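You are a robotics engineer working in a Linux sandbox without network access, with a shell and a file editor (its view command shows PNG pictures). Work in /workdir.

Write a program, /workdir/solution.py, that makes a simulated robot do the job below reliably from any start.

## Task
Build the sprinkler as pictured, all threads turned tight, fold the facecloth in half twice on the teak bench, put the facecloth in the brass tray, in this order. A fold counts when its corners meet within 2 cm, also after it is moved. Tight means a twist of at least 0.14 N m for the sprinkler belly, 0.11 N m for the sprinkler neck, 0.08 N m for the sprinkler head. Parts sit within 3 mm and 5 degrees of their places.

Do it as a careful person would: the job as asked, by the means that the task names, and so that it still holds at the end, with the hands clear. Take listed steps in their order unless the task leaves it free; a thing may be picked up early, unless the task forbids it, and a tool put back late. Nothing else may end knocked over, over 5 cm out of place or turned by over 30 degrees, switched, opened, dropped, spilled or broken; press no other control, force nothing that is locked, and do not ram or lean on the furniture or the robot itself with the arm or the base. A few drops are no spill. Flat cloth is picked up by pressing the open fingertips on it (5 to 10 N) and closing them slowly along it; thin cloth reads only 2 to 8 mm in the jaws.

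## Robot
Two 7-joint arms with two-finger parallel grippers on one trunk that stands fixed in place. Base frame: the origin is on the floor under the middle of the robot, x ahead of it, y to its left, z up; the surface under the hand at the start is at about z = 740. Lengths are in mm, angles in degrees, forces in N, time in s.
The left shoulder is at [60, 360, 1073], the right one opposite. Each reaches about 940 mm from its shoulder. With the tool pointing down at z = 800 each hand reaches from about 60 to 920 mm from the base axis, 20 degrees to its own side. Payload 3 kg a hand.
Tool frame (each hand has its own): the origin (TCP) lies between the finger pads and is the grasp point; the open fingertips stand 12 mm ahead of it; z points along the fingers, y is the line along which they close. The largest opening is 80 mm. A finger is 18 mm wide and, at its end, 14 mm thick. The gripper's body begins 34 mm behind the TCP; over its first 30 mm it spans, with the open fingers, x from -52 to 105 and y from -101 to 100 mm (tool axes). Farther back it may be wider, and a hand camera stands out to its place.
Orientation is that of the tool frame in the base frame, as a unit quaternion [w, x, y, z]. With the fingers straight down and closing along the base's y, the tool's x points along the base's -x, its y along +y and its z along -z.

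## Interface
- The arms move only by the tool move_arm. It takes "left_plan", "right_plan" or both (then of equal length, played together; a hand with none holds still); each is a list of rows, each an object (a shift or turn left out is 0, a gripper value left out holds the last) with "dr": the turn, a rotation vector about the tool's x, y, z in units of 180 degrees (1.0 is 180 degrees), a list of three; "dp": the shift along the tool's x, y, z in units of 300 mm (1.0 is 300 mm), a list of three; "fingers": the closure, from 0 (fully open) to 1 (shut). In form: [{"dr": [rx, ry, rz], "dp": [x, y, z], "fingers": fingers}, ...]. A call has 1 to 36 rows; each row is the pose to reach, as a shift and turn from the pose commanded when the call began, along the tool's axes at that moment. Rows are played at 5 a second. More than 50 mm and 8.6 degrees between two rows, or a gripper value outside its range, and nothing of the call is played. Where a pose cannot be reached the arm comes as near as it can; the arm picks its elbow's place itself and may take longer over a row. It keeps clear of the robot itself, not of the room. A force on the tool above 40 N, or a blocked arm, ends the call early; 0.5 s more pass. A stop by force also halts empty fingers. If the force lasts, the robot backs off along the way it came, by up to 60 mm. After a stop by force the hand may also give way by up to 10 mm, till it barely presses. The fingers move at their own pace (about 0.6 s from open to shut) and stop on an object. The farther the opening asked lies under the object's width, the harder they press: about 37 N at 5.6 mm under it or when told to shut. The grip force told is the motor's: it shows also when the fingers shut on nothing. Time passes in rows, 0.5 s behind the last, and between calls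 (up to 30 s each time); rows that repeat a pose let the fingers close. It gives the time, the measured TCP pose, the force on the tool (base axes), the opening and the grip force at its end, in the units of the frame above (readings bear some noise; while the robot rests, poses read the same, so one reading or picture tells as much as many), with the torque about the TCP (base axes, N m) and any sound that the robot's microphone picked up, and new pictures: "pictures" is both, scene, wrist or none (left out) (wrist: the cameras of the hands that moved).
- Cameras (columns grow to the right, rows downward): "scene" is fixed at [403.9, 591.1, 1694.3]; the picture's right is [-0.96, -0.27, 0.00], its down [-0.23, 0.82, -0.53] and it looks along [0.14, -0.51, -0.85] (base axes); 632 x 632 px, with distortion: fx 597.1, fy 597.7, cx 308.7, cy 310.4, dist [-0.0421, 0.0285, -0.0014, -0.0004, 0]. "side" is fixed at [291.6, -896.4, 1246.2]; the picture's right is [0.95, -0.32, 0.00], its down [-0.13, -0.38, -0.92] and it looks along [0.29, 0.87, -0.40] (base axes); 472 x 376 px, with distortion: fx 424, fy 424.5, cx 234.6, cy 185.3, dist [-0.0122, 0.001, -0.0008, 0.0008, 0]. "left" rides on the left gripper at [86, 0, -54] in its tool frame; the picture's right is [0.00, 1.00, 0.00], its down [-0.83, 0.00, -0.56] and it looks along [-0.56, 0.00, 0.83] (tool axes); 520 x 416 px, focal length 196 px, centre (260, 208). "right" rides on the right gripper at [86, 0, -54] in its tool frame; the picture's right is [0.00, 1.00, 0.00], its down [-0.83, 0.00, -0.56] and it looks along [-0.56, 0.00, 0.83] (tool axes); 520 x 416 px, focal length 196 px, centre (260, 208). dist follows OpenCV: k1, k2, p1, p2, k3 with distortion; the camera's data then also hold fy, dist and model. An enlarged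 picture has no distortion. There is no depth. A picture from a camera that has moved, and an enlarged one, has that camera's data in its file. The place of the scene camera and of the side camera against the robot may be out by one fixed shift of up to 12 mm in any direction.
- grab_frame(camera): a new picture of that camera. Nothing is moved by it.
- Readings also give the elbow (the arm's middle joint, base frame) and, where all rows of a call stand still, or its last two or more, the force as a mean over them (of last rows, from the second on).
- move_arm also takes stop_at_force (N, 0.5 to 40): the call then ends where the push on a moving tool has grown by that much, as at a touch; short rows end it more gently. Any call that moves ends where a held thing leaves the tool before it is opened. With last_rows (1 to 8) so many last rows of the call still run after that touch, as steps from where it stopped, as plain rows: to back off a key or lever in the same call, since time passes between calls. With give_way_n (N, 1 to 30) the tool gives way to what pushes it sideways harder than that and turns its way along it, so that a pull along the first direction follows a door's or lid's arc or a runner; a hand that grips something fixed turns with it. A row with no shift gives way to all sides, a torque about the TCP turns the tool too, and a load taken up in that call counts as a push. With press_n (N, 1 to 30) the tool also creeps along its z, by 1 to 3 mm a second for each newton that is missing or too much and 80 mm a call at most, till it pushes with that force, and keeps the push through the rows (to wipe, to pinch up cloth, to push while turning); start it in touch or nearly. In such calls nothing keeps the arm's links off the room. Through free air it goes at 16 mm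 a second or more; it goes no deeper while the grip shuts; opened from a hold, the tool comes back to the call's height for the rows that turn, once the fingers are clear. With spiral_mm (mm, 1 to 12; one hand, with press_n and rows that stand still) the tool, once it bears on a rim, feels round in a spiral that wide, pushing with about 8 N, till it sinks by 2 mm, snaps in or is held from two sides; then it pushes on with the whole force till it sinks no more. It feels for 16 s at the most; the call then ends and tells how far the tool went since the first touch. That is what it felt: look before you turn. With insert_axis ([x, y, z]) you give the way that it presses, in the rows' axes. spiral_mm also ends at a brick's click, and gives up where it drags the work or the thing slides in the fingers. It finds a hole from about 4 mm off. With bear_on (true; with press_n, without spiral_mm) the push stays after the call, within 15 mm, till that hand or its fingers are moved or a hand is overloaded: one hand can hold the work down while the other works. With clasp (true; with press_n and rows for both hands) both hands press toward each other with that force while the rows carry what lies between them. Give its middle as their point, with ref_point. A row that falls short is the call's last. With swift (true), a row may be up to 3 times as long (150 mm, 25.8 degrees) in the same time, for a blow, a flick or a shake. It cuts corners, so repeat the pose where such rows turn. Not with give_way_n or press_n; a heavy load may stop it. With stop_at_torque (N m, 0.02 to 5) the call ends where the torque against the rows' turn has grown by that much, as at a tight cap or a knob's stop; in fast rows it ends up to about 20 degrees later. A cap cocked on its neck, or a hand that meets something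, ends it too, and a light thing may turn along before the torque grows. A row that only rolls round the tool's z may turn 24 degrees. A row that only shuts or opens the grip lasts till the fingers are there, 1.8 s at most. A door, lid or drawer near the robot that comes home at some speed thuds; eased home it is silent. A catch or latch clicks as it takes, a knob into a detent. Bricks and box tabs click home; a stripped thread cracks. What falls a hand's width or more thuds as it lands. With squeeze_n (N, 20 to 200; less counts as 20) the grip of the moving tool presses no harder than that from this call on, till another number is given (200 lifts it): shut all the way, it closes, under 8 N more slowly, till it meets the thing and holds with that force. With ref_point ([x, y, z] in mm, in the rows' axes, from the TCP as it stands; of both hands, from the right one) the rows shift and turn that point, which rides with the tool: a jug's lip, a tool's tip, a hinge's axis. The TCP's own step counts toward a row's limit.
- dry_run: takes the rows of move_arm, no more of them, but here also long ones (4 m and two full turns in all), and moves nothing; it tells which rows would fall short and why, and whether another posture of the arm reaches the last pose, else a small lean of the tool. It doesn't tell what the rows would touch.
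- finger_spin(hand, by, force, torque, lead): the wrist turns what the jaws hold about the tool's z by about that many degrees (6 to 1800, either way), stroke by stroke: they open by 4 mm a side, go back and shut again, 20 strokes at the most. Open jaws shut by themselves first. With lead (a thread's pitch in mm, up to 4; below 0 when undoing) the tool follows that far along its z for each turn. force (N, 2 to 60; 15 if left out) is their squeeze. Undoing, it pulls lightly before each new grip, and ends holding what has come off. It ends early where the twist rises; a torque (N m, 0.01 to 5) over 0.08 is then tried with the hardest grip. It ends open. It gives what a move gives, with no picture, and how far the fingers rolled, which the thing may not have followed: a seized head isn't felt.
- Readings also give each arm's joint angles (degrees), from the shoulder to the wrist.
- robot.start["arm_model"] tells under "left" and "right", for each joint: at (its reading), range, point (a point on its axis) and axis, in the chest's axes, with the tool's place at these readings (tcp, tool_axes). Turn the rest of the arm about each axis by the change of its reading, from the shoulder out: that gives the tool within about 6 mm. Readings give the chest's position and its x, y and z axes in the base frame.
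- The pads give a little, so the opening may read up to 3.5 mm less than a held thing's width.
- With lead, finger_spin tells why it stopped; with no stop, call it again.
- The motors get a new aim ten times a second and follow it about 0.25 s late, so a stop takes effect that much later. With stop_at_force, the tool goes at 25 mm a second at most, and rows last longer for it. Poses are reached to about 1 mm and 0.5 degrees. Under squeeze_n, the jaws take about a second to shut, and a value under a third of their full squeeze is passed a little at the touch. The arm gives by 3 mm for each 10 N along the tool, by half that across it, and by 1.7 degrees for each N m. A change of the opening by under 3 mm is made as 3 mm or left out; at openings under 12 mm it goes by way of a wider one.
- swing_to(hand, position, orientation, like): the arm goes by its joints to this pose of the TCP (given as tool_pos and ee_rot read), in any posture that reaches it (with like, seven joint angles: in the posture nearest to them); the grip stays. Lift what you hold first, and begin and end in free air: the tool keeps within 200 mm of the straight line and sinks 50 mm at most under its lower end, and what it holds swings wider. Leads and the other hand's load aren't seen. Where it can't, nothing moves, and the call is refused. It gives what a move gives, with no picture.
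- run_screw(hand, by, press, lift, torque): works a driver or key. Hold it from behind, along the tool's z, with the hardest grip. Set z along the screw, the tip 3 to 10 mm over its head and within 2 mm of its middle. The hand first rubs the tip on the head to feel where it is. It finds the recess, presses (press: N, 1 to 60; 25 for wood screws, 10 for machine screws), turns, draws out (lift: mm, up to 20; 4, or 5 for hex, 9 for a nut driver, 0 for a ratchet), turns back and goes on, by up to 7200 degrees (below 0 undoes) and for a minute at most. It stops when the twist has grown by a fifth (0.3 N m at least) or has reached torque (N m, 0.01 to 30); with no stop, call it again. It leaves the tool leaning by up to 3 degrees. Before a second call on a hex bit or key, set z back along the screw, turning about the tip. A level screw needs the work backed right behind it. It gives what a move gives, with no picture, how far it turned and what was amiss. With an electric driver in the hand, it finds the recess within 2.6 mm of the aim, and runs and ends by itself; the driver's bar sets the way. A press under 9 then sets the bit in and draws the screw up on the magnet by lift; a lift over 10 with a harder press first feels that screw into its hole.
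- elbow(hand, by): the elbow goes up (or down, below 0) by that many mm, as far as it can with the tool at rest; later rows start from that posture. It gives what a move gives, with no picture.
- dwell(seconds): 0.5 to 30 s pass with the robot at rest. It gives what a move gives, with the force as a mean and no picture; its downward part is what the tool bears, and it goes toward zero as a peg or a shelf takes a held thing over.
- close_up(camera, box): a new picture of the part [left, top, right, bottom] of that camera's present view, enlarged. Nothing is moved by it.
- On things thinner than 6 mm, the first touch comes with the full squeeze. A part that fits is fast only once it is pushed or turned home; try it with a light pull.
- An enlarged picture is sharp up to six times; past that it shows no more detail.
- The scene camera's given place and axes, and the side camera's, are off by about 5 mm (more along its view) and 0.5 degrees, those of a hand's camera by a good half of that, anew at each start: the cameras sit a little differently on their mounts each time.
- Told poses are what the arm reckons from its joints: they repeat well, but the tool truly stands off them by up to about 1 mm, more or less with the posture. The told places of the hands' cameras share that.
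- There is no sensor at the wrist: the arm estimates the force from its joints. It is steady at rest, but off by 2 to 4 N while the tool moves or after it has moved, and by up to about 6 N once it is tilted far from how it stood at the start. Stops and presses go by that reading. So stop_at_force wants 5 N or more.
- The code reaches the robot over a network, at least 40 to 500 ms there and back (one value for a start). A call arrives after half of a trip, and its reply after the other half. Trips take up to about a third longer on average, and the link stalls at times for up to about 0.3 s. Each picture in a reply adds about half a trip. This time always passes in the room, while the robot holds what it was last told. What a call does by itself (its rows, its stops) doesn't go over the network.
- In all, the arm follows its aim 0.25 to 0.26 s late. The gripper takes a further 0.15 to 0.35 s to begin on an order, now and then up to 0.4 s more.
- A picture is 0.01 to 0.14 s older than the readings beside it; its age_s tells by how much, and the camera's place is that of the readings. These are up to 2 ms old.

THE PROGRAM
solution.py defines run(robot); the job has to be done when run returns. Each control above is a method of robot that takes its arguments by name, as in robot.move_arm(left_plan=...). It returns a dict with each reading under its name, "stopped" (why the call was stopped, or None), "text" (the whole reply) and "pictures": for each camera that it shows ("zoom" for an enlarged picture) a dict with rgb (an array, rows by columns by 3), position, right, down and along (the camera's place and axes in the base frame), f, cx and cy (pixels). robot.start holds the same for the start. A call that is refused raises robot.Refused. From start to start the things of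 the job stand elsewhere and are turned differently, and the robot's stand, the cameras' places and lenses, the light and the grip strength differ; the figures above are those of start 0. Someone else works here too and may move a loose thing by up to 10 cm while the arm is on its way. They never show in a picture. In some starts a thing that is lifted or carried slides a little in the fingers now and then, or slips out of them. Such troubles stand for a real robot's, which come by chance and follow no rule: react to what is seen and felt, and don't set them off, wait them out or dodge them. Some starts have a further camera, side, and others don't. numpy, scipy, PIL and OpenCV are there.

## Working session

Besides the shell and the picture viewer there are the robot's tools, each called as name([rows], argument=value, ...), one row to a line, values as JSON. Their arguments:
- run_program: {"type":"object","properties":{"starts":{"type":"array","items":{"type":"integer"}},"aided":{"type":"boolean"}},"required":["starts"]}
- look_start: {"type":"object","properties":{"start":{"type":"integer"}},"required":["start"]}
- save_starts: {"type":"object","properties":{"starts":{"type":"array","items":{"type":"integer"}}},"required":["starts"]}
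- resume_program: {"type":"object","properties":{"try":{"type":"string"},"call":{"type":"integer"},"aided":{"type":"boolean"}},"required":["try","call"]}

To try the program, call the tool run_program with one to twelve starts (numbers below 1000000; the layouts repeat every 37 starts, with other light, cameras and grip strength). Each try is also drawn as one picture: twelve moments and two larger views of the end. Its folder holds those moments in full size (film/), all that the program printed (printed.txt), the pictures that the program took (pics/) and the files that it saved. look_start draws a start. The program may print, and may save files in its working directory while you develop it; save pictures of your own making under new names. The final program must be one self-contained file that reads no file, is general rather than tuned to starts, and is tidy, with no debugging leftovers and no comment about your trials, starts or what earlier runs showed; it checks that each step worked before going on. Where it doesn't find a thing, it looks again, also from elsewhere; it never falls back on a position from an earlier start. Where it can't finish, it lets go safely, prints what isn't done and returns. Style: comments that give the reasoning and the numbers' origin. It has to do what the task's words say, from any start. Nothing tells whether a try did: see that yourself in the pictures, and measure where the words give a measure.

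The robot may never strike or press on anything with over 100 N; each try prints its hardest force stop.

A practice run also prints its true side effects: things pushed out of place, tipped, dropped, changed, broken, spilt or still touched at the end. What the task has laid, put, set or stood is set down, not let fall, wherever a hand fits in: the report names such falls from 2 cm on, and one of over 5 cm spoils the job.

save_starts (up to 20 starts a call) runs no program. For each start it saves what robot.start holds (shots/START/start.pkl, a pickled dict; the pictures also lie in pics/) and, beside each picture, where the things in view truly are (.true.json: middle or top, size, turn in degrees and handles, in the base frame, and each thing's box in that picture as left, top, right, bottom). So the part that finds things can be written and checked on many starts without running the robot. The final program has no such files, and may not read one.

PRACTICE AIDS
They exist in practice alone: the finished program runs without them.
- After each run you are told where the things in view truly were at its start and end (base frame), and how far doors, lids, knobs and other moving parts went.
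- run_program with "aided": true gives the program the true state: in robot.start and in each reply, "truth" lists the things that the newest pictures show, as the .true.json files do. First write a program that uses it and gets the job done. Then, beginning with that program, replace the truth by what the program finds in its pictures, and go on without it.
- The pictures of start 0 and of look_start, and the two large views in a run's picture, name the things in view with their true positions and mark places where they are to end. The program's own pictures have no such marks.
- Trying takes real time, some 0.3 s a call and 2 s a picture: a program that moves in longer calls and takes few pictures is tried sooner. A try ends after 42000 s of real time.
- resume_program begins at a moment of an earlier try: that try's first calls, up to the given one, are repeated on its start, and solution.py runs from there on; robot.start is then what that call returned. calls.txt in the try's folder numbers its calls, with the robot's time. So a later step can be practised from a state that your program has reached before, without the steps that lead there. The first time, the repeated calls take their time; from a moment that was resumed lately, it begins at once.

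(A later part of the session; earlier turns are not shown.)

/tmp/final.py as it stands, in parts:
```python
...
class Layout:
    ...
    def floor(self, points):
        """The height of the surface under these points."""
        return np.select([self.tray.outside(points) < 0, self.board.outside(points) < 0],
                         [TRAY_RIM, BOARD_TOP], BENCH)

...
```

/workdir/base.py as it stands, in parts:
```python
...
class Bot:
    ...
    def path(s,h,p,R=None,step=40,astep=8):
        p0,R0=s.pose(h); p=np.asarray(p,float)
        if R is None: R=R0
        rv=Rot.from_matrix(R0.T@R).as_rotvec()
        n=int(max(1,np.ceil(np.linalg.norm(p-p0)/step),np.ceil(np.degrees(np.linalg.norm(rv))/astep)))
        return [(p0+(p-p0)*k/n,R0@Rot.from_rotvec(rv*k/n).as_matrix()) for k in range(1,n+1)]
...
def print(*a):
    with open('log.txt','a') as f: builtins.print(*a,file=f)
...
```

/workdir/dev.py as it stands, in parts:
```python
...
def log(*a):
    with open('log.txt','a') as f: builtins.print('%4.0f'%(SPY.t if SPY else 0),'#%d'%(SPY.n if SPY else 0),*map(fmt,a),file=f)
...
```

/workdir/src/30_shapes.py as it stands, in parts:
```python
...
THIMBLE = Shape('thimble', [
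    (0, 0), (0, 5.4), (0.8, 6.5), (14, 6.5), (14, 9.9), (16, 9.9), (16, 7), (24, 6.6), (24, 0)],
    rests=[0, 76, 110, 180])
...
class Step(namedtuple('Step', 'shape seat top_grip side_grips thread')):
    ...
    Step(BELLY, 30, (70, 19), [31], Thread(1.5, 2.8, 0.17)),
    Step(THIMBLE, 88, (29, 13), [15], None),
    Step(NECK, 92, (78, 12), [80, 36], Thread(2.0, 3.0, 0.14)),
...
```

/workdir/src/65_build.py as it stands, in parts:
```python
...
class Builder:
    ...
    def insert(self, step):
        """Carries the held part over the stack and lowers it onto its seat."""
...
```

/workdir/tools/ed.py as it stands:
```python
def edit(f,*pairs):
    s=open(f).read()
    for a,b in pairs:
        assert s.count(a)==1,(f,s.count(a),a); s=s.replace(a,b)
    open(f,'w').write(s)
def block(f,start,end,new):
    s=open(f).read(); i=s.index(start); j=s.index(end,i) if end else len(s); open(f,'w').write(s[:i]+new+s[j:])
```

run_program(starts=[2,3,5,10,19,20,21,22], aided=true)

```text
start 2: the program ran to its end; ended at 783 s after 392 calls; force stops 1, the hardest at 40 N; side effects: none; picture: runs/072_start2/film.png
truly, at the start (base frame, mm): sprinkler foot middle [518.0, 261.0, 769.0], turned 10.0 degrees; sieve thimble middle [394.0, 394.0, 762.0], turned 51.0 degrees; petal collar middle [397.0, 349.0, 755.0], turned -93.0 degrees; sprinkler belly middle [638.0, 362.0, 786.0], turned -90.0 degrees; sprinkler neck middle [660.0, 236.0, 761.0], turned -8.0 degrees; sprinkler head middle [472.0, 376.0, 763.0], turned -154.0 degrees; facecloth middle [687.0, -294.0, 759.0], its own corners [[634.0, -196.0, 760.0], [725.0, -187.0, 743.0], [728.0, -241.0, 753.0], [582.0, -333.0, 750.0]], 28% lying open; teak bench top [733.0, 178.0, 740.0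], turned -90.0 degrees; towel tray top [535.0, 10.0, 744.0], turned -75.0 degrees; sprinkler board middle [538.0, 307.0, 745.0], turned -90.0 degrees; brass tray middle [535.0, 10.0, 749.0], turned -75.0 degrees
truly, at the end (base frame, mm): sprinkler foot middle [518.0, 261.0, 769.0], turned 10.0 degrees; sieve thimble middle [394.0, 394.0, 762.0], turned 51.0 degrees; petal collar middle [394.0, 351.0, 755.0], turned -111.0 degrees; sprinkler belly middle [638.0, 362.0, 786.0], turned -90.0 degrees; sprinkler neck middle [660.0, 236.0, 761.0], turned -8.0 degrees; sprinkler head middle [472.0, 376.0, 763.0], turned -154.0 degrees; facecloth middle [687.0, -294.0, 759.0], its own corners [[634.0, -196.0, 760.0], [725.0, -187.0, 743.0], [728.0, -241.0, 753.0], [582.0, -333.0, 750.0]], 28% lying open; teak bench top [733.0, 178.0, 740.0], turned -90.0 degrees; towel tray top [535.0, 10.0, 744.0], turned -75.0 degrees; sprinkler board middle [538.0, 307.0, 745.0], turned -90.0 degrees; brass tray middle [535.0, 10.0, 749.0], turned -75.0 degrees

start 3: the program ran to its end; ended at 743 s after 392 calls; force stops 2, the hardest at 79 N; side effects: none; picture: runs/072_start3/film.png
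truly, at the start (base frame, mm): sprinkler foot middle [574.0, 222.0, 769.0], turned 83.0 degrees; sieve thimble middle [436.0, 353.0, 762.0], turned -24.0 degrees; petal collar middle [395.0, 175.0, 751.0], turned -55.0 degrees; sprinkler belly middle [660.0, 301.0, 776.0], turned -102.0 degrees; sprinkler neck middle [514.0, 320.0, 761.0], turned -154.0 degrees; sprinkler head middle [405.0, 266.0, 763.0], turned -143.0 degrees; facecloth middle [720.0, -393.0, 761.0], its own corners [[650.0, -307.0, 765.0], [737.0, -280.0, 743.0], [749.0, -327.0, 748.0], [624.0, -464.0, 745.0]], 27% lying open; teak bench top [733.0, 128.0, 740.0], turned -90.0 degrees; towel tray top [544.0, -35.0, 744.0], turned -72.0 degrees; sprinkler board middle [550.0, 270.0, 745.0], turned -89.0 degrees; brass tray middle [544.0, -35.0, 749.0], turned -72.0 degrees; sprinkler leaflet middle [862.0, 198.0, 873.0], turned -86.0 degrees
truly, at the end (base frame, mm): sprinkler foot middle [574.0, 222.0, 769.0], turned 83.0 degrees; sieve thimble middle [431.0, 352.0, 762.0], turned -34.0 degrees; petal collar middle [394.0, 175.0, 751.0], turned -54.0 degrees; sprinkler belly middle [660.0, 301.0, 776.0], turned -102.0 degrees; sprinkler neck middle [514.0, 319.0, 761.0], turned -153.0 degrees; sprinkler head middle [405.0, 266.0, 763.0], turned -143.0 degrees; facecloth middle [720.0, -393.0, 761.0], its own corners [[650.0, -307.0, 765.0], [737.0, -280.0, 743.0], [749.0, -327.0, 748.0], [624.0, -464.0, 745.0]], 27% lying open; teak bench top [733.0, 128.0, 740.0], turned -90.0 degrees; towel tray top [544.0, -35.0, 744.0], turned -72.0 degrees; sprinkler board middle [550.0, 270.0, 745.0], turned -89.0 degrees; brass tray middle [544.0, -35.0, 749.0], turned -72.0 degrees

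start 5: the program ran to its end; ended at 665 s after 392 calls; force stops 0; side effects: none; picture: runs/072_start5/film.png
truly, at the start (base frame, mm): sprinkler foot middle [505.0, 362.0, 769.0], turned -36.0 degrees; sieve thimble middle [390.0, 397.0, 762.0], turned -58.0 degrees; petal collar middle [365.0, 320.0, 755.0], turned 34.0 degrees; sprinkler belly middle [569.0, 269.0, 776.0], turned 14.0 degrees; sprinkler neck middle [384.0, 253.0, 761.0], turned 13.0 degrees; sprinkler head middle [302.0, 299.0, 763.0], turned -170.0 degrees; facecloth middle [597.0, -373.0, 760.0], its own corners [[558.0, -281.0, 775.0], [651.0, -269.0, 743.0], [641.0, -330.0, 765.0], [481.0, -411.0, 747.0]], 30% lying open; teak bench top [633.0, 178.0, 740.0], turned -90.0 degrees; towel tray top [452.0, 57.0, 744.0], turned -87.0 degrees; sprinkler leaflet middle [764.0, 133.0, 873.0], turned -81.0 degrees; sprinkler board middle [438.0, 307.0, 745.0], turned -90.0 degrees; brass tray middle [452.0, 57.0, 749.0], turned -87.0 degrees
truly, at the end (base frame, mm): sprinkler foot middle [505.0, 362.0, 769.0], turned -36.0 degrees; sieve thimble middle [390.0, 397.0, 762.0], turned -58.0 degrees; petal collar middle [372.0, 314.0, 755.0], turned 28.0 degrees; sprinkler belly middle [569.0, 269.0, 776.0], turned 14.0 degrees; sprinkler neck middle [384.0, 253.0, 761.0], turned 13.0 degrees; sprinkler head middle [302.0, 299.0, 763.0], turned -170.0 degrees; facecloth middle [597.0, -373.0, 760.0], its own corners [[558.0, -281.0, 775.0], [651.0, -269.0, 743.0], [641.0, -330.0, 765.0], [481.0, -411.0, 747.0]], 30% lying open; teak bench top [633.0, 178.0, 740.0], turned -90.0 degrees; towel tray top [452.0, 57.0, 744.0], turned -87.0 degrees; sprinkler board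 middle [438.0, 307.0, 745.0], turned -90.0 degrees; brass tray middle [452.0, 57.0, 749.0], turned -87.0 degrees; sprinkler leaflet middle [764.0, 133.0, 873.0], turned -81.0 degrees

start 10: the program ran to its end; ended at 750 s after 392 calls; force stops 0; side effects: none; picture: runs/072_start10/film.png
truly, at the start (base frame, mm): sprinkler foot middle [508.0, 195.0, 769.0], turned -90.0 degrees; sieve thimble middle [374.0, 358.0, 762.0], turned 14.0 degrees; petal collar middle [423.0, 178.0, 755.0], turned 12.0 degrees; sprinkler belly middle [605.0, 258.0, 776.0], turned 52.0 degrees; sprinkler neck middle [510.0, 294.0, 761.0], turned -36.0 degrees; sprinkler head middle [374.0, 280.0, 763.0], turned -147.0 degrees; facecloth middle [660.0, -343.0, 761.0], its own corners [[595.0, -261.0, 769.0], [679.0, -233.0, 743.0], [692.0, -277.0, 746.0], [563.0, -405.0, 745.0]], 27% lying open; teak bench top [683.0, 128.0, 740.0], turned -90.0 degrees; towel tray top [525.0, -38.0, 744.0], turned -89.0 degrees; sprinkler board middle [488.0, 257.0, 745.0], turned -90.0 degrees; brass tray middle [525.0, -38.0, 749.0], turned -89.0 degrees; sprinkler leaflet middle [797.0, 40.0, 873.0], turned -95.0 degrees
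truly, at the end (base frame, mm): sprinkler foot middle [508.0, 195.0, 769.0], turned -90.0 degrees; sieve thimble middle [374.0, 358.0, 762.0], turned 14.0 degrees; petal collar middle [416.0, 176.0, 755.0], turned 13.0 degrees; sprinkler belly middle [605.0, 258.0, 776.0], turned 52.0 degrees; sprinkler neck middle [511.0, 294.0, 761.0], turned -36.0 degrees; sprinkler head middle [374.0, 280.0, 763.0], turned -147.0 degrees; facecloth middle [660.0, -343.0, 761.0], its own corners [[595.0, -261.0, 769.0], [679.0, -233.0, 743.0], [692.0, -277.0, 746.0], [563.0, -405.0, 745.0]], 27% lying open; teak bench top [683.0, 128.0, 740.0], turned -90.0 degrees; towel tray top [525.0, -38.0, 744.0], turned -89.0 degrees; sprinkler board middle [488.0, 257.0, 745.0], turned -90.0 degrees; brass tray middle [525.0, -38.0, 749.0], turned -89.0 degrees; sprinkler leaflet middle [797.0, 40.0, 873.0], turned -95.0 degrees

start 19: the program ran to its end; ended at 397 s after 235 calls; force stops 0; side effects: sprinkler collar is still touched; picture: runs/072_start19/film.png
truly, at the start (base frame, mm): sprinkler foot middle [611.0, 182.0, 769.0], turned 84.0 degrees; sieve thimble middle [461.0, 193.0, 762.0], turned -104.0 degrees; petal collar middle [652.0, 355.0, 755.0], turned 98.0 degrees; sprinkler belly middle [599.0, 298.0, 776.0], turned 98.0 degrees; sprinkler neck middle [504.0, 309.0, 761.0], turned -73.0 degrees; sprinkler head middle [374.0, 240.0, 753.0], turned -64.0 degrees; facecloth middle [620.0, -386.0, 761.0], its own corners [[599.0, -289.0, 771.0], [687.0, -291.0, 743.0], [655.0, -347.0, 754.0], [504.0, -419.0, 747.0]], 26% lying open; teak bench top [733.0, 128.0, 740.0], turned -90.0 degrees; towel tray top [561.0, 16.0, 744.0], turned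 -92.0 degrees; sprinkler board middle [538.0, 257.0, 745.0], turned -90.0 degrees; sprinkler leaflet middle [862.0, 92.0, 873.0], turned -102.0 degrees; brass tray middle [561.0, 16.0, 749.0], turned -92.0 degrees
truly, at the end (base frame, mm): sprinkler foot middle [611.0, 182.0, 769.0], turned 84.0 degrees; sieve thimble middle [461.0, 193.0, 762.0], turned -104.0 degrees; petal collar middle [641.0, 382.0, 749.0], turned 138.0 degrees; sprinkler belly middle [599.0, 298.0, 776.0], turned 98.0 degrees; sprinkler neck middle [504.0, 309.0, 761.0], turned -72.0 degrees; sprinkler head middle [374.0, 240.0, 753.0], turned -64.0 degrees; facecloth middle [620.0, -386.0, 761.0], its own corners [[599.0, -289.0, 771.0], [687.0, -291.0, 743.0], [655.0, -347.0, 754.0], [504.0, -419.0, 747.0]], 26% lying open; teak bench top [733.0, 128.0, 740.0], turned -90.0 degrees; towel tray top [561.0, 16.0, 744.0], turned -92.0 degrees; sprinkler board middle [538.0, 257.0, 745.0], turned -90.0 degrees; sprinkler leaflet middle [862.0, 92.0, 873.0], turned -102.0 degrees; brass tray middle [561.0, 16.0, 749.0], turned -92.0 degrees
width 77 0.0

start 20: the program ran to its end; ended at 652 s after 392 calls; force stops 2, the hardest at 70 N; side effects: none; picture: runs/072_start20/film.png
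truly, at the start (base frame, mm): sprinkler foot middle [527.0, 263.0, 769.0], turned -62.0 degrees; sieve thimble middle [371.0, 403.0, 762.0], turned 82.0 degrees; petal collar middle [334.0, 346.0, 755.0], turned -121.0 degrees; sprinkler belly middle [571.0, 362.0, 786.0], turned -90.0 degrees; sprinkler neck middle [453.0, 315.0, 761.0], turned -87.0 degrees; sprinkler head middle [334.0, 250.0, 763.0], turned 69.0 degrees; facecloth middle [662.0, -319.0, 761.0], its own corners [[640.0, -210.0, 769.0], [729.0, -224.0, 743.0], [719.0, -263.0, 749.0], [544.0, -341.0, 747.0]], 28% lying open; teak bench top [683.0, 178.0, 740.0], turned -90.0 degrees; towel tray top [489.0, 12.0, 744.0], turned -70.0 degrees; sprinkler board middle [471.0, 308.0, 745.0], turned -90.0 degrees; sprinkler leaflet middle [830.0, 147.0, 873.0], turned -83.0 degrees; brass tray middle [489.0, 12.0, 749.0], turned -70.0 degrees
truly, at the end (base frame, mm): sprinkler foot middle [527.0, 263.0, 769.0], turned -62.0 degrees; sieve thimble middle [369.0, 403.0, 762.0], turned 79.0 degrees; petal collar middle [334.0, 346.0, 755.0], turned -121.0 degrees; sprinkler belly middle [571.0, 362.0, 786.0], turned -90.0 degrees; sprinkler neck middle [453.0, 315.0, 761.0], turned -86.0 degrees; sprinkler head middle [334.0, 250.0, 763.0], turned 69.0 degrees; facecloth middle [662.0, -319.0, 761.0], its own corners [[640.0, -210.0, 769.0], [729.0, -224.0, 743.0], [719.0, -263.0, 749.0], [544.0, -341.0, 747.0]], 28% lying open; teak bench top [683.0, 178.0, 740.0], turned -90.0 degrees; towel tray top [489.0, 12.0, 744.0], turned -70.0 degrees; sprinkler board middle [471.0, 308.0, 745.0], turned -90.0 degrees; brass tray middle [489.0, 12.0, 749.0], turned -70.0 degrees

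start 21: the program ran to its end; ended at 410 s after 205 calls; force stops 0; side effects: none; picture: runs/072_start21/film.png
truly, at the start (base frame, mm): sprinkler foot middle [495.0, 368.0, 769.0], turned -75.0 degrees; sieve thimble middle [437.0, 447.0, 762.0], turned -19.0 degrees; petal collar middle [511.0, 445.0, 755.0], turned -129.0 degrees; sprinkler belly middle [583.0, 423.0, 776.0], turned 159.0 degrees; sprinkler neck middle [578.0, 344.0, 763.0], turned 157.0 degrees; sprinkler head middle [403.0, 326.0, 763.0], turned 52.0 degrees; facecloth middle [681.0, -278.0, 761.0], its own corners [[667.0, -171.0, 768.0], [755.0, -194.0, 743.0], [740.0, -242.0, 747.0], [563.0, -284.0, 746.0]], 27% lying open; teak bench top [683.0, 228.0, 740.0], turned -90.0 degrees; towel tray top [480.0, 93.0, 744.0], turned -90.0 degrees; sprinkler board middle [488.0, 357.0, 745.0], turned -90.0 degrees; brass tray middle [480.0, 93.0, 749.0], turned -90.0 degrees; sprinkler leaflet middle [829.0, 282.0, 873.0], turned -86.0 degrees
truly, at the end (base frame, mm): sprinkler foot middle [495.0, 368.0, 769.0], turned -75.0 degrees; sieve thimble middle [470.0, 407.0, 759.0], turned 103.0 degrees; petal collar middle [511.0, 445.0, 755.0], turned -128.0 degrees; sprinkler belly middle [583.0, 423.0, 776.0], turned 159.0 degrees; sprinkler neck middle [578.0, 344.0, 762.0], turned 157.0 degrees; sprinkler head middle [403.0, 326.0, 763.0], turned 52.0 degrees; facecloth middle [681.0, -278.0, 761.0], its own corners [[667.0, -171.0, 768.0], [755.0, -194.0, 743.0], [740.0, -242.0, 747.0], [563.0, -284.0, 746.0]], 27% lying open; teak bench top [683.0, 228.0, 740.0], turned -90.0 degrees; towel tray top [480.0, 93.0, 744.0], turned -90.0 degrees; sprinkler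 board middle [488.0, 357.0, 745.0], turned -90.0 degrees; brass tray middle [480.0, 93.0, 749.0], turned -90.0 degrees; sprinkler leaflet middle [829.0, 282.0, 873.0], turned -86.0 degrees
width 67 0.0

start 22: the program ran to its end; ended at 631 s after 392 calls; force stops 1, the hardest at 44 N; side effects: none; picture: runs/072_start22/film.png
truly, at the start (base frame, mm): sprinkler foot middle [613.0, 191.0, 769.0], turned 102.0 degrees; sieve thimble middle [476.0, 377.0, 752.0], turned -174.0 degrees; petal collar middle [451.0, 311.0, 755.0], turned -26.0 degrees; sprinkler belly middle [634.0, 291.0, 776.0], turned 128.0 degrees; sprinkler neck middle [552.0, 290.0, 761.0], turned 44.0 degrees; sprinkler head middle [483.0, 157.0, 763.0], turned 32.0 degrees; facecloth middle [652.0, -429.0, 761.0], its own corners [[619.0, -316.0, 768.0], [718.0, -334.0, 743.0], [704.0, -375.0, 751.0], [538.0, -450.0, 749.0]], 26% lying open; teak bench top [783.0, 128.0, 740.0], turned -90.0 degrees; towel tray top [586.0, -40.0, 744.0], turned -98.0 degrees; sprinkler board middle [574.0, 258.0, 745.0], turned -88.0 degrees; brass tray middle [586.0, -40.0, 749.0], turned -98.0 degrees; sprinkler leaflet middle [941.0, 172.0, 873.0], turned -77.0 degrees
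truly, at the end (base frame, mm): sprinkler foot middle [613.0, 191.0, 769.0], turned 102.0 degrees; sieve thimble middle [470.0, 372.0, 752.0], turned -171.0 degrees; petal collar middle [451.0, 311.0, 755.0], turned -26.0 degrees; sprinkler belly middle [634.0, 290.0, 776.0], turned 128.0 degrees; sprinkler neck middle [552.0, 290.0, 761.0], turned 48.0 degrees; sprinkler head middle [483.0, 157.0, 763.0], turned 32.0 degrees; facecloth middle [652.0, -429.0, 761.0], its own corners [[619.0, -316.0, 768.0], [718.0, -334.0, 743.0], [704.0, -375.0, 751.0], [538.0, -450.0, 749.0]], 26% lying open; teak bench top [783.0, 128.0, 740.0], turned -90.0 degrees; towel tray top [586.0, -40.0, 744.0], turned -98.0 degrees; sprinkler board middle [574.0, 258.0, 745.0], turned -88.0 degrees; brass tray middle [586.0, -40.0, 749.0], turned -98.0 degrees
```

```bash
cd /workdir && cat > tools/sp.py <<'EOF'
import glob,re,sys,numpy as np
def arr(s): return np.array([float(x) if x not in('-','') else 0 for x in re.sub(r'[\[\]]','',s).split(' ')])
A=np.array([arr(l.split(' K ')[1].rstrip('\n')) for d in glob.glob(f'/workdir/runs/{sys.argv[1]}_start*') for l in open(d+'/log.txt') if ' K ' in l])
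for W in np.unique(A[:,3]):
  D=A[A[:,3]==W]; print('W',W)
  for z in np.arange(np.floor(D[:,2].min()),D[:,2].max(),0.5):
    m=(D[:,2]>=z)&(D[:,2]<z+.5); print('  %.2f'%z,m.sum(),sorted(D[m,5][D[m,5]>0].astype(int).tolist()),'w',*np.percentile(D[m,4],[0,50,100]) if m.any() else '')
EOF
python3 tools/sp.py 072; tail -4 runs/072_start21/log.txt; tail -3 runs/072_start19/log.txt
```

```text
W 13.0
  0.00 5 [] w 12.5 12.7 13.2
  0.50 16 [] w 12.4 12.7 13.0
  1.00 55 [40, 40, 44, 70, 79] w 12.0 12.7 13.0
  1.50 87 [] w 11.7 12.6 13.0
  2.00 54 [] w 12.0 12.6 13.0
  2.50 95 [] w 0.0 12.7 13.0
  3.00 59 [] w 11.7 12.5 13.0
  3.50 66 [] w 12.0 12.649999999999999 13.0
  4.00 20 [] w 12.0 12.5 12.7
  4.50 1 [] w 12.7 12.7 12.7
W 29.0
  -2.00 2 [] w 28.6 28.85 29.1
  -1.50 19 [] w 28.5 29.1 29.6
  -1.00 33 [] w 28.5 28.9 29.2
  -0.50 40 [] w 28.5 28.9 29.4
  0.00 65 [] w 28.5 28.9 29.4
  0.50 51 [] w 28.5 28.9 29.2
  1.00 40 [] w 28.1 28.9 29.2
  1.50 51 [] w 28.1 28.8 29.6
  2.00 58 [40] w 28.0 28.6 29.2
  2.50 51 [] w 28.0 28.5 29.2
  3.00 40 [] w 0.0 28.6 29.2
  3.50 16 [] w 28.2 28.8 28.9
  4.00 2 [] w 28.3 28.6 28.9
 398 #199 K [0 1 3.8] 13 12.2 0
 404 #202 K [0.6 1 3.9] 13 12.2 0
 410 #205 K [-1.5 0.3 2.6] 13 0 0
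 410 #205 PRINT width 67 0
 392 #232 K [0.4 0.8 2.1] 29 28.1 0
 397 #235 K [-1.2 -1.8 3.2] 29 0 0
 397 #235 PRINT width 77 0
```

```bash
cd /workdir && python3 - <<'EOF'
import glob,re,numpy as np,collections
def arr(s): return np.array([float(x) if x not in('-','') else 0 for x in re.sub(r'[\[\]]','',s).split(' ')])
Z=collections.defaultdict(list); E=[]
for d in sorted(glob.glob('runs/05[046]_start*')+glob.glob('runs/06[046]_start*')):
    name=None
    for l in open(d+'/log.txt'):
        m=re.search(r'took (\w+)',l)
        if m: name=m[1]
        m=re.search(r'in hand (\[.*?\])',l)
        if m and name: Z[name].append(arr(m[1])[2]); name=None
        m=re.search(r'study thimble.* t[0-5] .*err(\[.*?\])',l)
        if m: E.append(arr(m[1])[2])
for k,v in Z.items(): v=np.sort(v); print(k,len(v),'med %.2f'%np.median(v),np.percentile(v,[16,84]),v[:8],v[-3:])
print(np.percentile(E,[2,16,50,84,98]))
EOF
grep -n "top_grip" src/*.py | cut -c1-170; cat tools/slips.py | head -30
```

```text
belly 59 med -0.32 [-1.1  0.2] [-10.2  -9.4  -6.5  -6.   -5.5  -4.9  -1.9  -1.5] [0.95 0.98 1.2 ]
thimble 56 med -0.41 [-1.2    0.416] [-3.8 -2.7 -2.3 -2.3 -2.3 -2.  -2.  -1.8] [0.86 0.95 1.3 ]
neck 56 med 0.16 [-0.602  0.618] [-2.8 -2.3 -2.  -2.  -1.6 -1.3 -1.2 -1.2] [1.2 1.2 1.7]
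collar 52 med -0.28 [-0.9884  0.2752] [-4.1 -2.5 -2.3 -2.  -1.9 -1.7 -1.4 -1.1] [0.82 0.84 1.8 ]
head 54 med -0.29 [-0.9512  0.4008] [-4.4 -2.5 -2.4 -2.2 -2.  -2.  -1.2 -1.2] [1.1 1.2 1.3]
[-0.148 -0.028  0.22   0.508  0.704]
src/30_shapes.py:156:class Step(namedtuple('Step', 'shape seat top_grip side_grips thread')):
src/60_plan.py:25:def top_grip(part, step, yaw):
src/60_plan.py:26:    height, width = step.top_grip
src/60_plan.py:30:def plan_top_grip(arms, room, part, step):
src/60_plan.py:36:            grip = top_grip(part, step, yaw)
src/65_build.py:56:            self.take(part, top_grip(part, step, arm_heading('left', part.centre) + WOUND_UP))
src/65_build.py:78:            grip = plan_top_grip(self.arms, self.room, part, step) if part.tilt < 6 else None
src/65_build.py:175:        meant = Part(step.shape, pose[:3] + fingers * (step.top_grip[0] - step.shape.height / 2), -fingers)
src/65_build.py:191:        over = stack.at(stack.shape.height + step.top_grip[0] + 22)
src/65_build.py:243:        arms, thread, width = self.arms, step.thread, step.top_grip[1]
src/65_build.py:244:        home = at_height(arms.pose('left'), BOARD_TOP + step.seat + step.top_grip[0])
# slips.py RUN...: every 'left the tool' of the sprinkler phase: height, place, time since the grip
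import sys,glob,pickle,re,numpy as np
for run in sys.argv[1:]:
  for d in sorted(glob.glob(f'/workdir/runs/{run}_start*')):
    try: st,M=pickle.load(open(d+'/moves.pkl','rb'))
    except Exception: continue
    took=[(int(m[2]),m[3],float(m[1])) for m in (re.match(r'\s*(\d+) #(\d+)\s+took (\w+)',l) for l in open(d+'/log.txt')) if m]
    cl=[int(m[1]) for m in (re.match(r'\s*\d+ #(\d+)\s+mount right',l) for l in open(d+'/log.txt')) if m]+[1e9]
    by={n:r for n,_,_,r in M}
    for i,(n,name,kw,r) in enumerate(M):
        if n<cl[0] and 'left the tool' in (r['stopped'] or ''):
            t=[x for x in took if x[0]<=n]
            if not t: continue
            t=t[-1]; p0=np.array(by[t[0]]['left_tool_pos']); p=np.array(r['left_tool_pos'])
            print(d[14:],'#%d'%n,t[1],'take no',len([x for x in took if x[0]<=n]),'/',len(took),'calls since',n-t[0],'dt %.0f'%(r['time_s']-t[2]),'moved',(p-p0).round())
```

```bash
cd /workdir && python3 - <<'EOF'
import sys; sys.path.insert(0,'tools')
from ed import *
edit('src/30_shapes.py',("    Step(THIMBLE, 88, (29, 13), [15], None),","    Step(THIMBLE, 88, (31.3, 13), [15], None),  # taken deeper, its rim jolts at the pads' cross groove"))
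EOF
grep -n "PRINT" runs/066_start175/log.txt | head -3; grep -v "out of reach, appr" runs/066_start175/log.txt | cut -c1-200 | awk '/inspect collar/{f=1} f' | head -40
```

```text
14:  98 #38 PRINT Sprinkler: something was in the way.
76: 682 #326 PRINT Sprinkler: something was in the way.
96: 873 #408 PRINT Sprinkler: the head is not properly in the hand.
 834 #391   inspect collar[473 292 910] t1 az-12 err[-0.37 0.59 0.07]/0 0.49 [0.04 0.61 0.12]
 854 #401   study head[347 401 763] t0 az-65 err[0.35 0.12 0.15]/0 0.56
 854 #402   move [[[347.8 401.3 767.1 25.2 7 0] 26.4 40.4] [479.2 518.5 757 -69.2 7 0]]
 864 #405   check head [0.06 -0.09 -0.06] 0.53
 873 #408   took head 0 26.4 [0.5 0.07 0.18 -0.05 -0.41 -0.06]
 873 #408 PRINT Sprinkler: the head is not properly in the hand.
 906 #436   layout 284 832
 906 #436   found foot[472 291 850] t0 az10 err[-0.9 0.79 0.17]/0 0.57
 906 #436   found head[410 360 763] t0 az164 err[-0.27 1.1 0.47]/0 0.65
 949 #443   study head[410 360 763] t0 az-34 err[-0.17 0.85 0.26]/0 0.6
 949 #444   move [[[409.9 360.3 767.2 -93.9 -7 0] 26.6 40.6] [478.8 519.5 757 -69.2 -7 0]]
 959 #447   check head [0.24 0.23 -0.12] 0.62
 969 #450   took head 24.4 26.6 [-0.07 -0.34 -0.23 -0.29 0.27 0]
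 979 #454   set down [0.87 -0.16 -0.02 0.02 0.32 0.01] 24.4
 998 #464   study head[480 519 753] t0 az43 err[-0.14 0.27 0]/0 0.53
1006 #468   check head [-0 -0.18 -0] 0.48
1015 #471   took head 24.4 26 [-0.17 -0.17 0.1 0.28 -0.03 0.16]
1033 #476   stack foot[473 291 850] t0 az24 err[-0.04 1.2 -0.02]/0 200 [0.54 0.49]
1033 #477   in hand [0.38 -0.2 -0.25] 0.41 0.48
1038 #479   inserted head [0 0] [0.28 -0.31 0.67 0.06 0.01 0.16] [-1.1 -0.4 -0.2]
1043 #481     stroke [-0.3 -0.3 2.2 -240 0.28 0.14] 24.4 0.1
1043 #481     rides -0.45
1058 #488     stroke [0.6 -0.7 0.2 -240.6 -0.09 -0.3] 25.2 0.15
1073 #495     stroke [0.3 -0.3 0.1 -240.5 -0.17 0.04] 24.4 0.28
1088 #502     stroke [0.1 0 0 -240 -0.09 -0.3] 24.4 0.37
1105 #513     twist {} 0.17 [0.1 0.14 0.19 0.18 0.3 0.13] 958.5 41.4
1112 #519     twist {} 0.16 [0.25 0.06 0.12 0.15 0.26 0.14] 958.6 41.4
1128 #531     twist {'press_n': 15} 0.47 [0.41 0.45 0.36 0.6 0.39 0.59] 957.7 24.8
1146 #540   stack foot[477 292 859] t0 az-100 err[-0.07 0.46 0.02]/0 218 [0.52 0.58 0.57]
1146 #540   inspect head[477 292 955] t1 az127 err[0.04 0.32 0.15]/0 0.53 [0.11 -0.13 0.13]
1164 #548   mount right [-5.2 -2.2 0.49] [-0.21 -0.29 -0.03] 0.54
1167 #550    tray err [0 2] -1
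1171 #552   heap 12467 [632.5 -247 740] 48 1 reach inf
1179 #555    corner [634 -247] 45 0.99 T 1 [-3 1 3]
1194 #559   pinched right 50 z 15.2 w 7.4 lean 0
1218 #566   trailing [22.2 32.3 0] 0 0.97 yaw -70.8
1218 #566    T trail [[291 -14 28] [418 8 179] [191 45 3] [21 32 3]] max 398 open 0.41 top 194
1222 #568    corner [379.2 -204.4] 142 0.98 T 3 [-0 -1 3]
1237 #572   pinched left 50 z 15.1 w 7.4 lean 0
1267 #579   unwound [-1.3 -4 1 120 0.4 64 -0.5] [589.6 -361.7 1093 0.11 -0.11 0.23]
```

```bash
cd /workdir && python3 tools/final.py && wc solution.py && awk '{ if (length($0)>m) m=length($0) } END {print m}' solution.py
```

```text
undefined set() unused {'__init__', '_'}
2401 lines; longest 120
  2400  15599 124281 solution.py
120
```

```bash
cd /workdir && grep -n -i -E "start [0-9]|trial|run [0-9]|earlier|practice|debug|truth|open\(|pickle|imwrite|\.save|TODO|tried|measured|seen in" solution.py | head -40; grep -n "print(" solution.py; sed -n 1,60p solution.py
```

```text
98:# Balls that fill the links, measured from pictures: the joint that they count from (0 is the
319:    Finger tips and body are the task's figures; the rest was measured from pictures.
547:# Sections measured from pictures. "rests" are the tilts at which a part can come to lie,
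694:# Hues as log(red / green) and log(blue / green). The teak's own is measured in each picture,
907:        # Only places whose middle could be inside the part are worth the full trial.
1688:CLOTH_LONG, CLOTH_SHORT, CLOTH_THICK = 397.0, 280.0, 5.0  # measured from pictures
1468:                print(f'Sprinkler: {mishap}.')
1917:                print(f'Facecloth: {mishap}.')
2378:            print(f'Letting go: {mishap}.')
2395:        print(f'Not done: the sprinkler (it lacks: {missing}), folding the facecloth, putting it in the tray.')
2400:    print('Done.' if folded else 'The sprinkler is built. Not done: folding the facecloth, putting it in the tray.')
"""Builds the sprinkler, folds the facecloth twice and lays it in the brass tray.

All looking is done with the hands' cameras, since the side camera may be missing. The left hand
finds each sprinkler part by fitting its outline, stands it up, sets it on the foot and turns it
in till the wrist reads the twist. Both hands then spread the cloth and fold it lengthwise; the
right one folds it across and carries it to the tray. Every step is checked by sight or by touch,
and after a mishap the robot looks again and has another go.

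Lengths are in mm, angles in degrees, forces in N, all in the robot's base frame.
"""
import contextlib
import copy
import itertools
from collections import namedtuple

import cv2
import numpy as np
from scipy import ndimage, spatial
from scipy.spatial.transform import Rotation

BENCH = 740.0  # height of the bench top, as the task gives it
UP = np.array([0.0, 0.0, 1.0])


class Mishap(Exception):
    """A step did not turn out as planned; the caller looks again and has another go."""


def check(condition, otherwise):
    if not condition:
        raise Mishap(otherwise)


# ---------------------------------------------------------------- geometry
# A pose is [x, y, z, yaw, pitch, roll]. With all angles 0 the fingers point down, close along
# the base's y, and the hand's camera is on the robot's side. Yaw is the hand's heading; it is
# never wrapped, so that it also tells how far the wrist is wound. A positive pitch leans the
# hand's body toward its heading and raises the camera.
FINGERS_DOWN = np.diag([-1.0, 1.0, -1.0])


def pose_at(point, yaw=0.0, pitch=0.0, roll=0.0):
    return np.array([*point, yaw, pitch, roll], float)


def axes_of(pose):
    """The tool's x, y and z as columns; also for an array of poses."""
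    return Rotation.from_euler('ZYX', pose[..., 3:], degrees=True).as_matrix() @ FINGERS_DOWN


def shifted(pose, shift):
    return pose + np.r_[shift, 0.0, 0.0, 0.0]


def backed(pose, distance):
    """The pose drawn back along its own fingers."""
    return shifted(pose, -distance * axes_of(pose)[:, 2])


def at_height(thing, z):
```

```bash
cd /workdir && sed -i 's/are worth the full trial\./are worth the full comparison./' src/*.py && python3 tools/final.py && cp solution.py final_073.py
```

```text
undefined set() unused {'_', '__init__'}
2401 lines; longest 120
```

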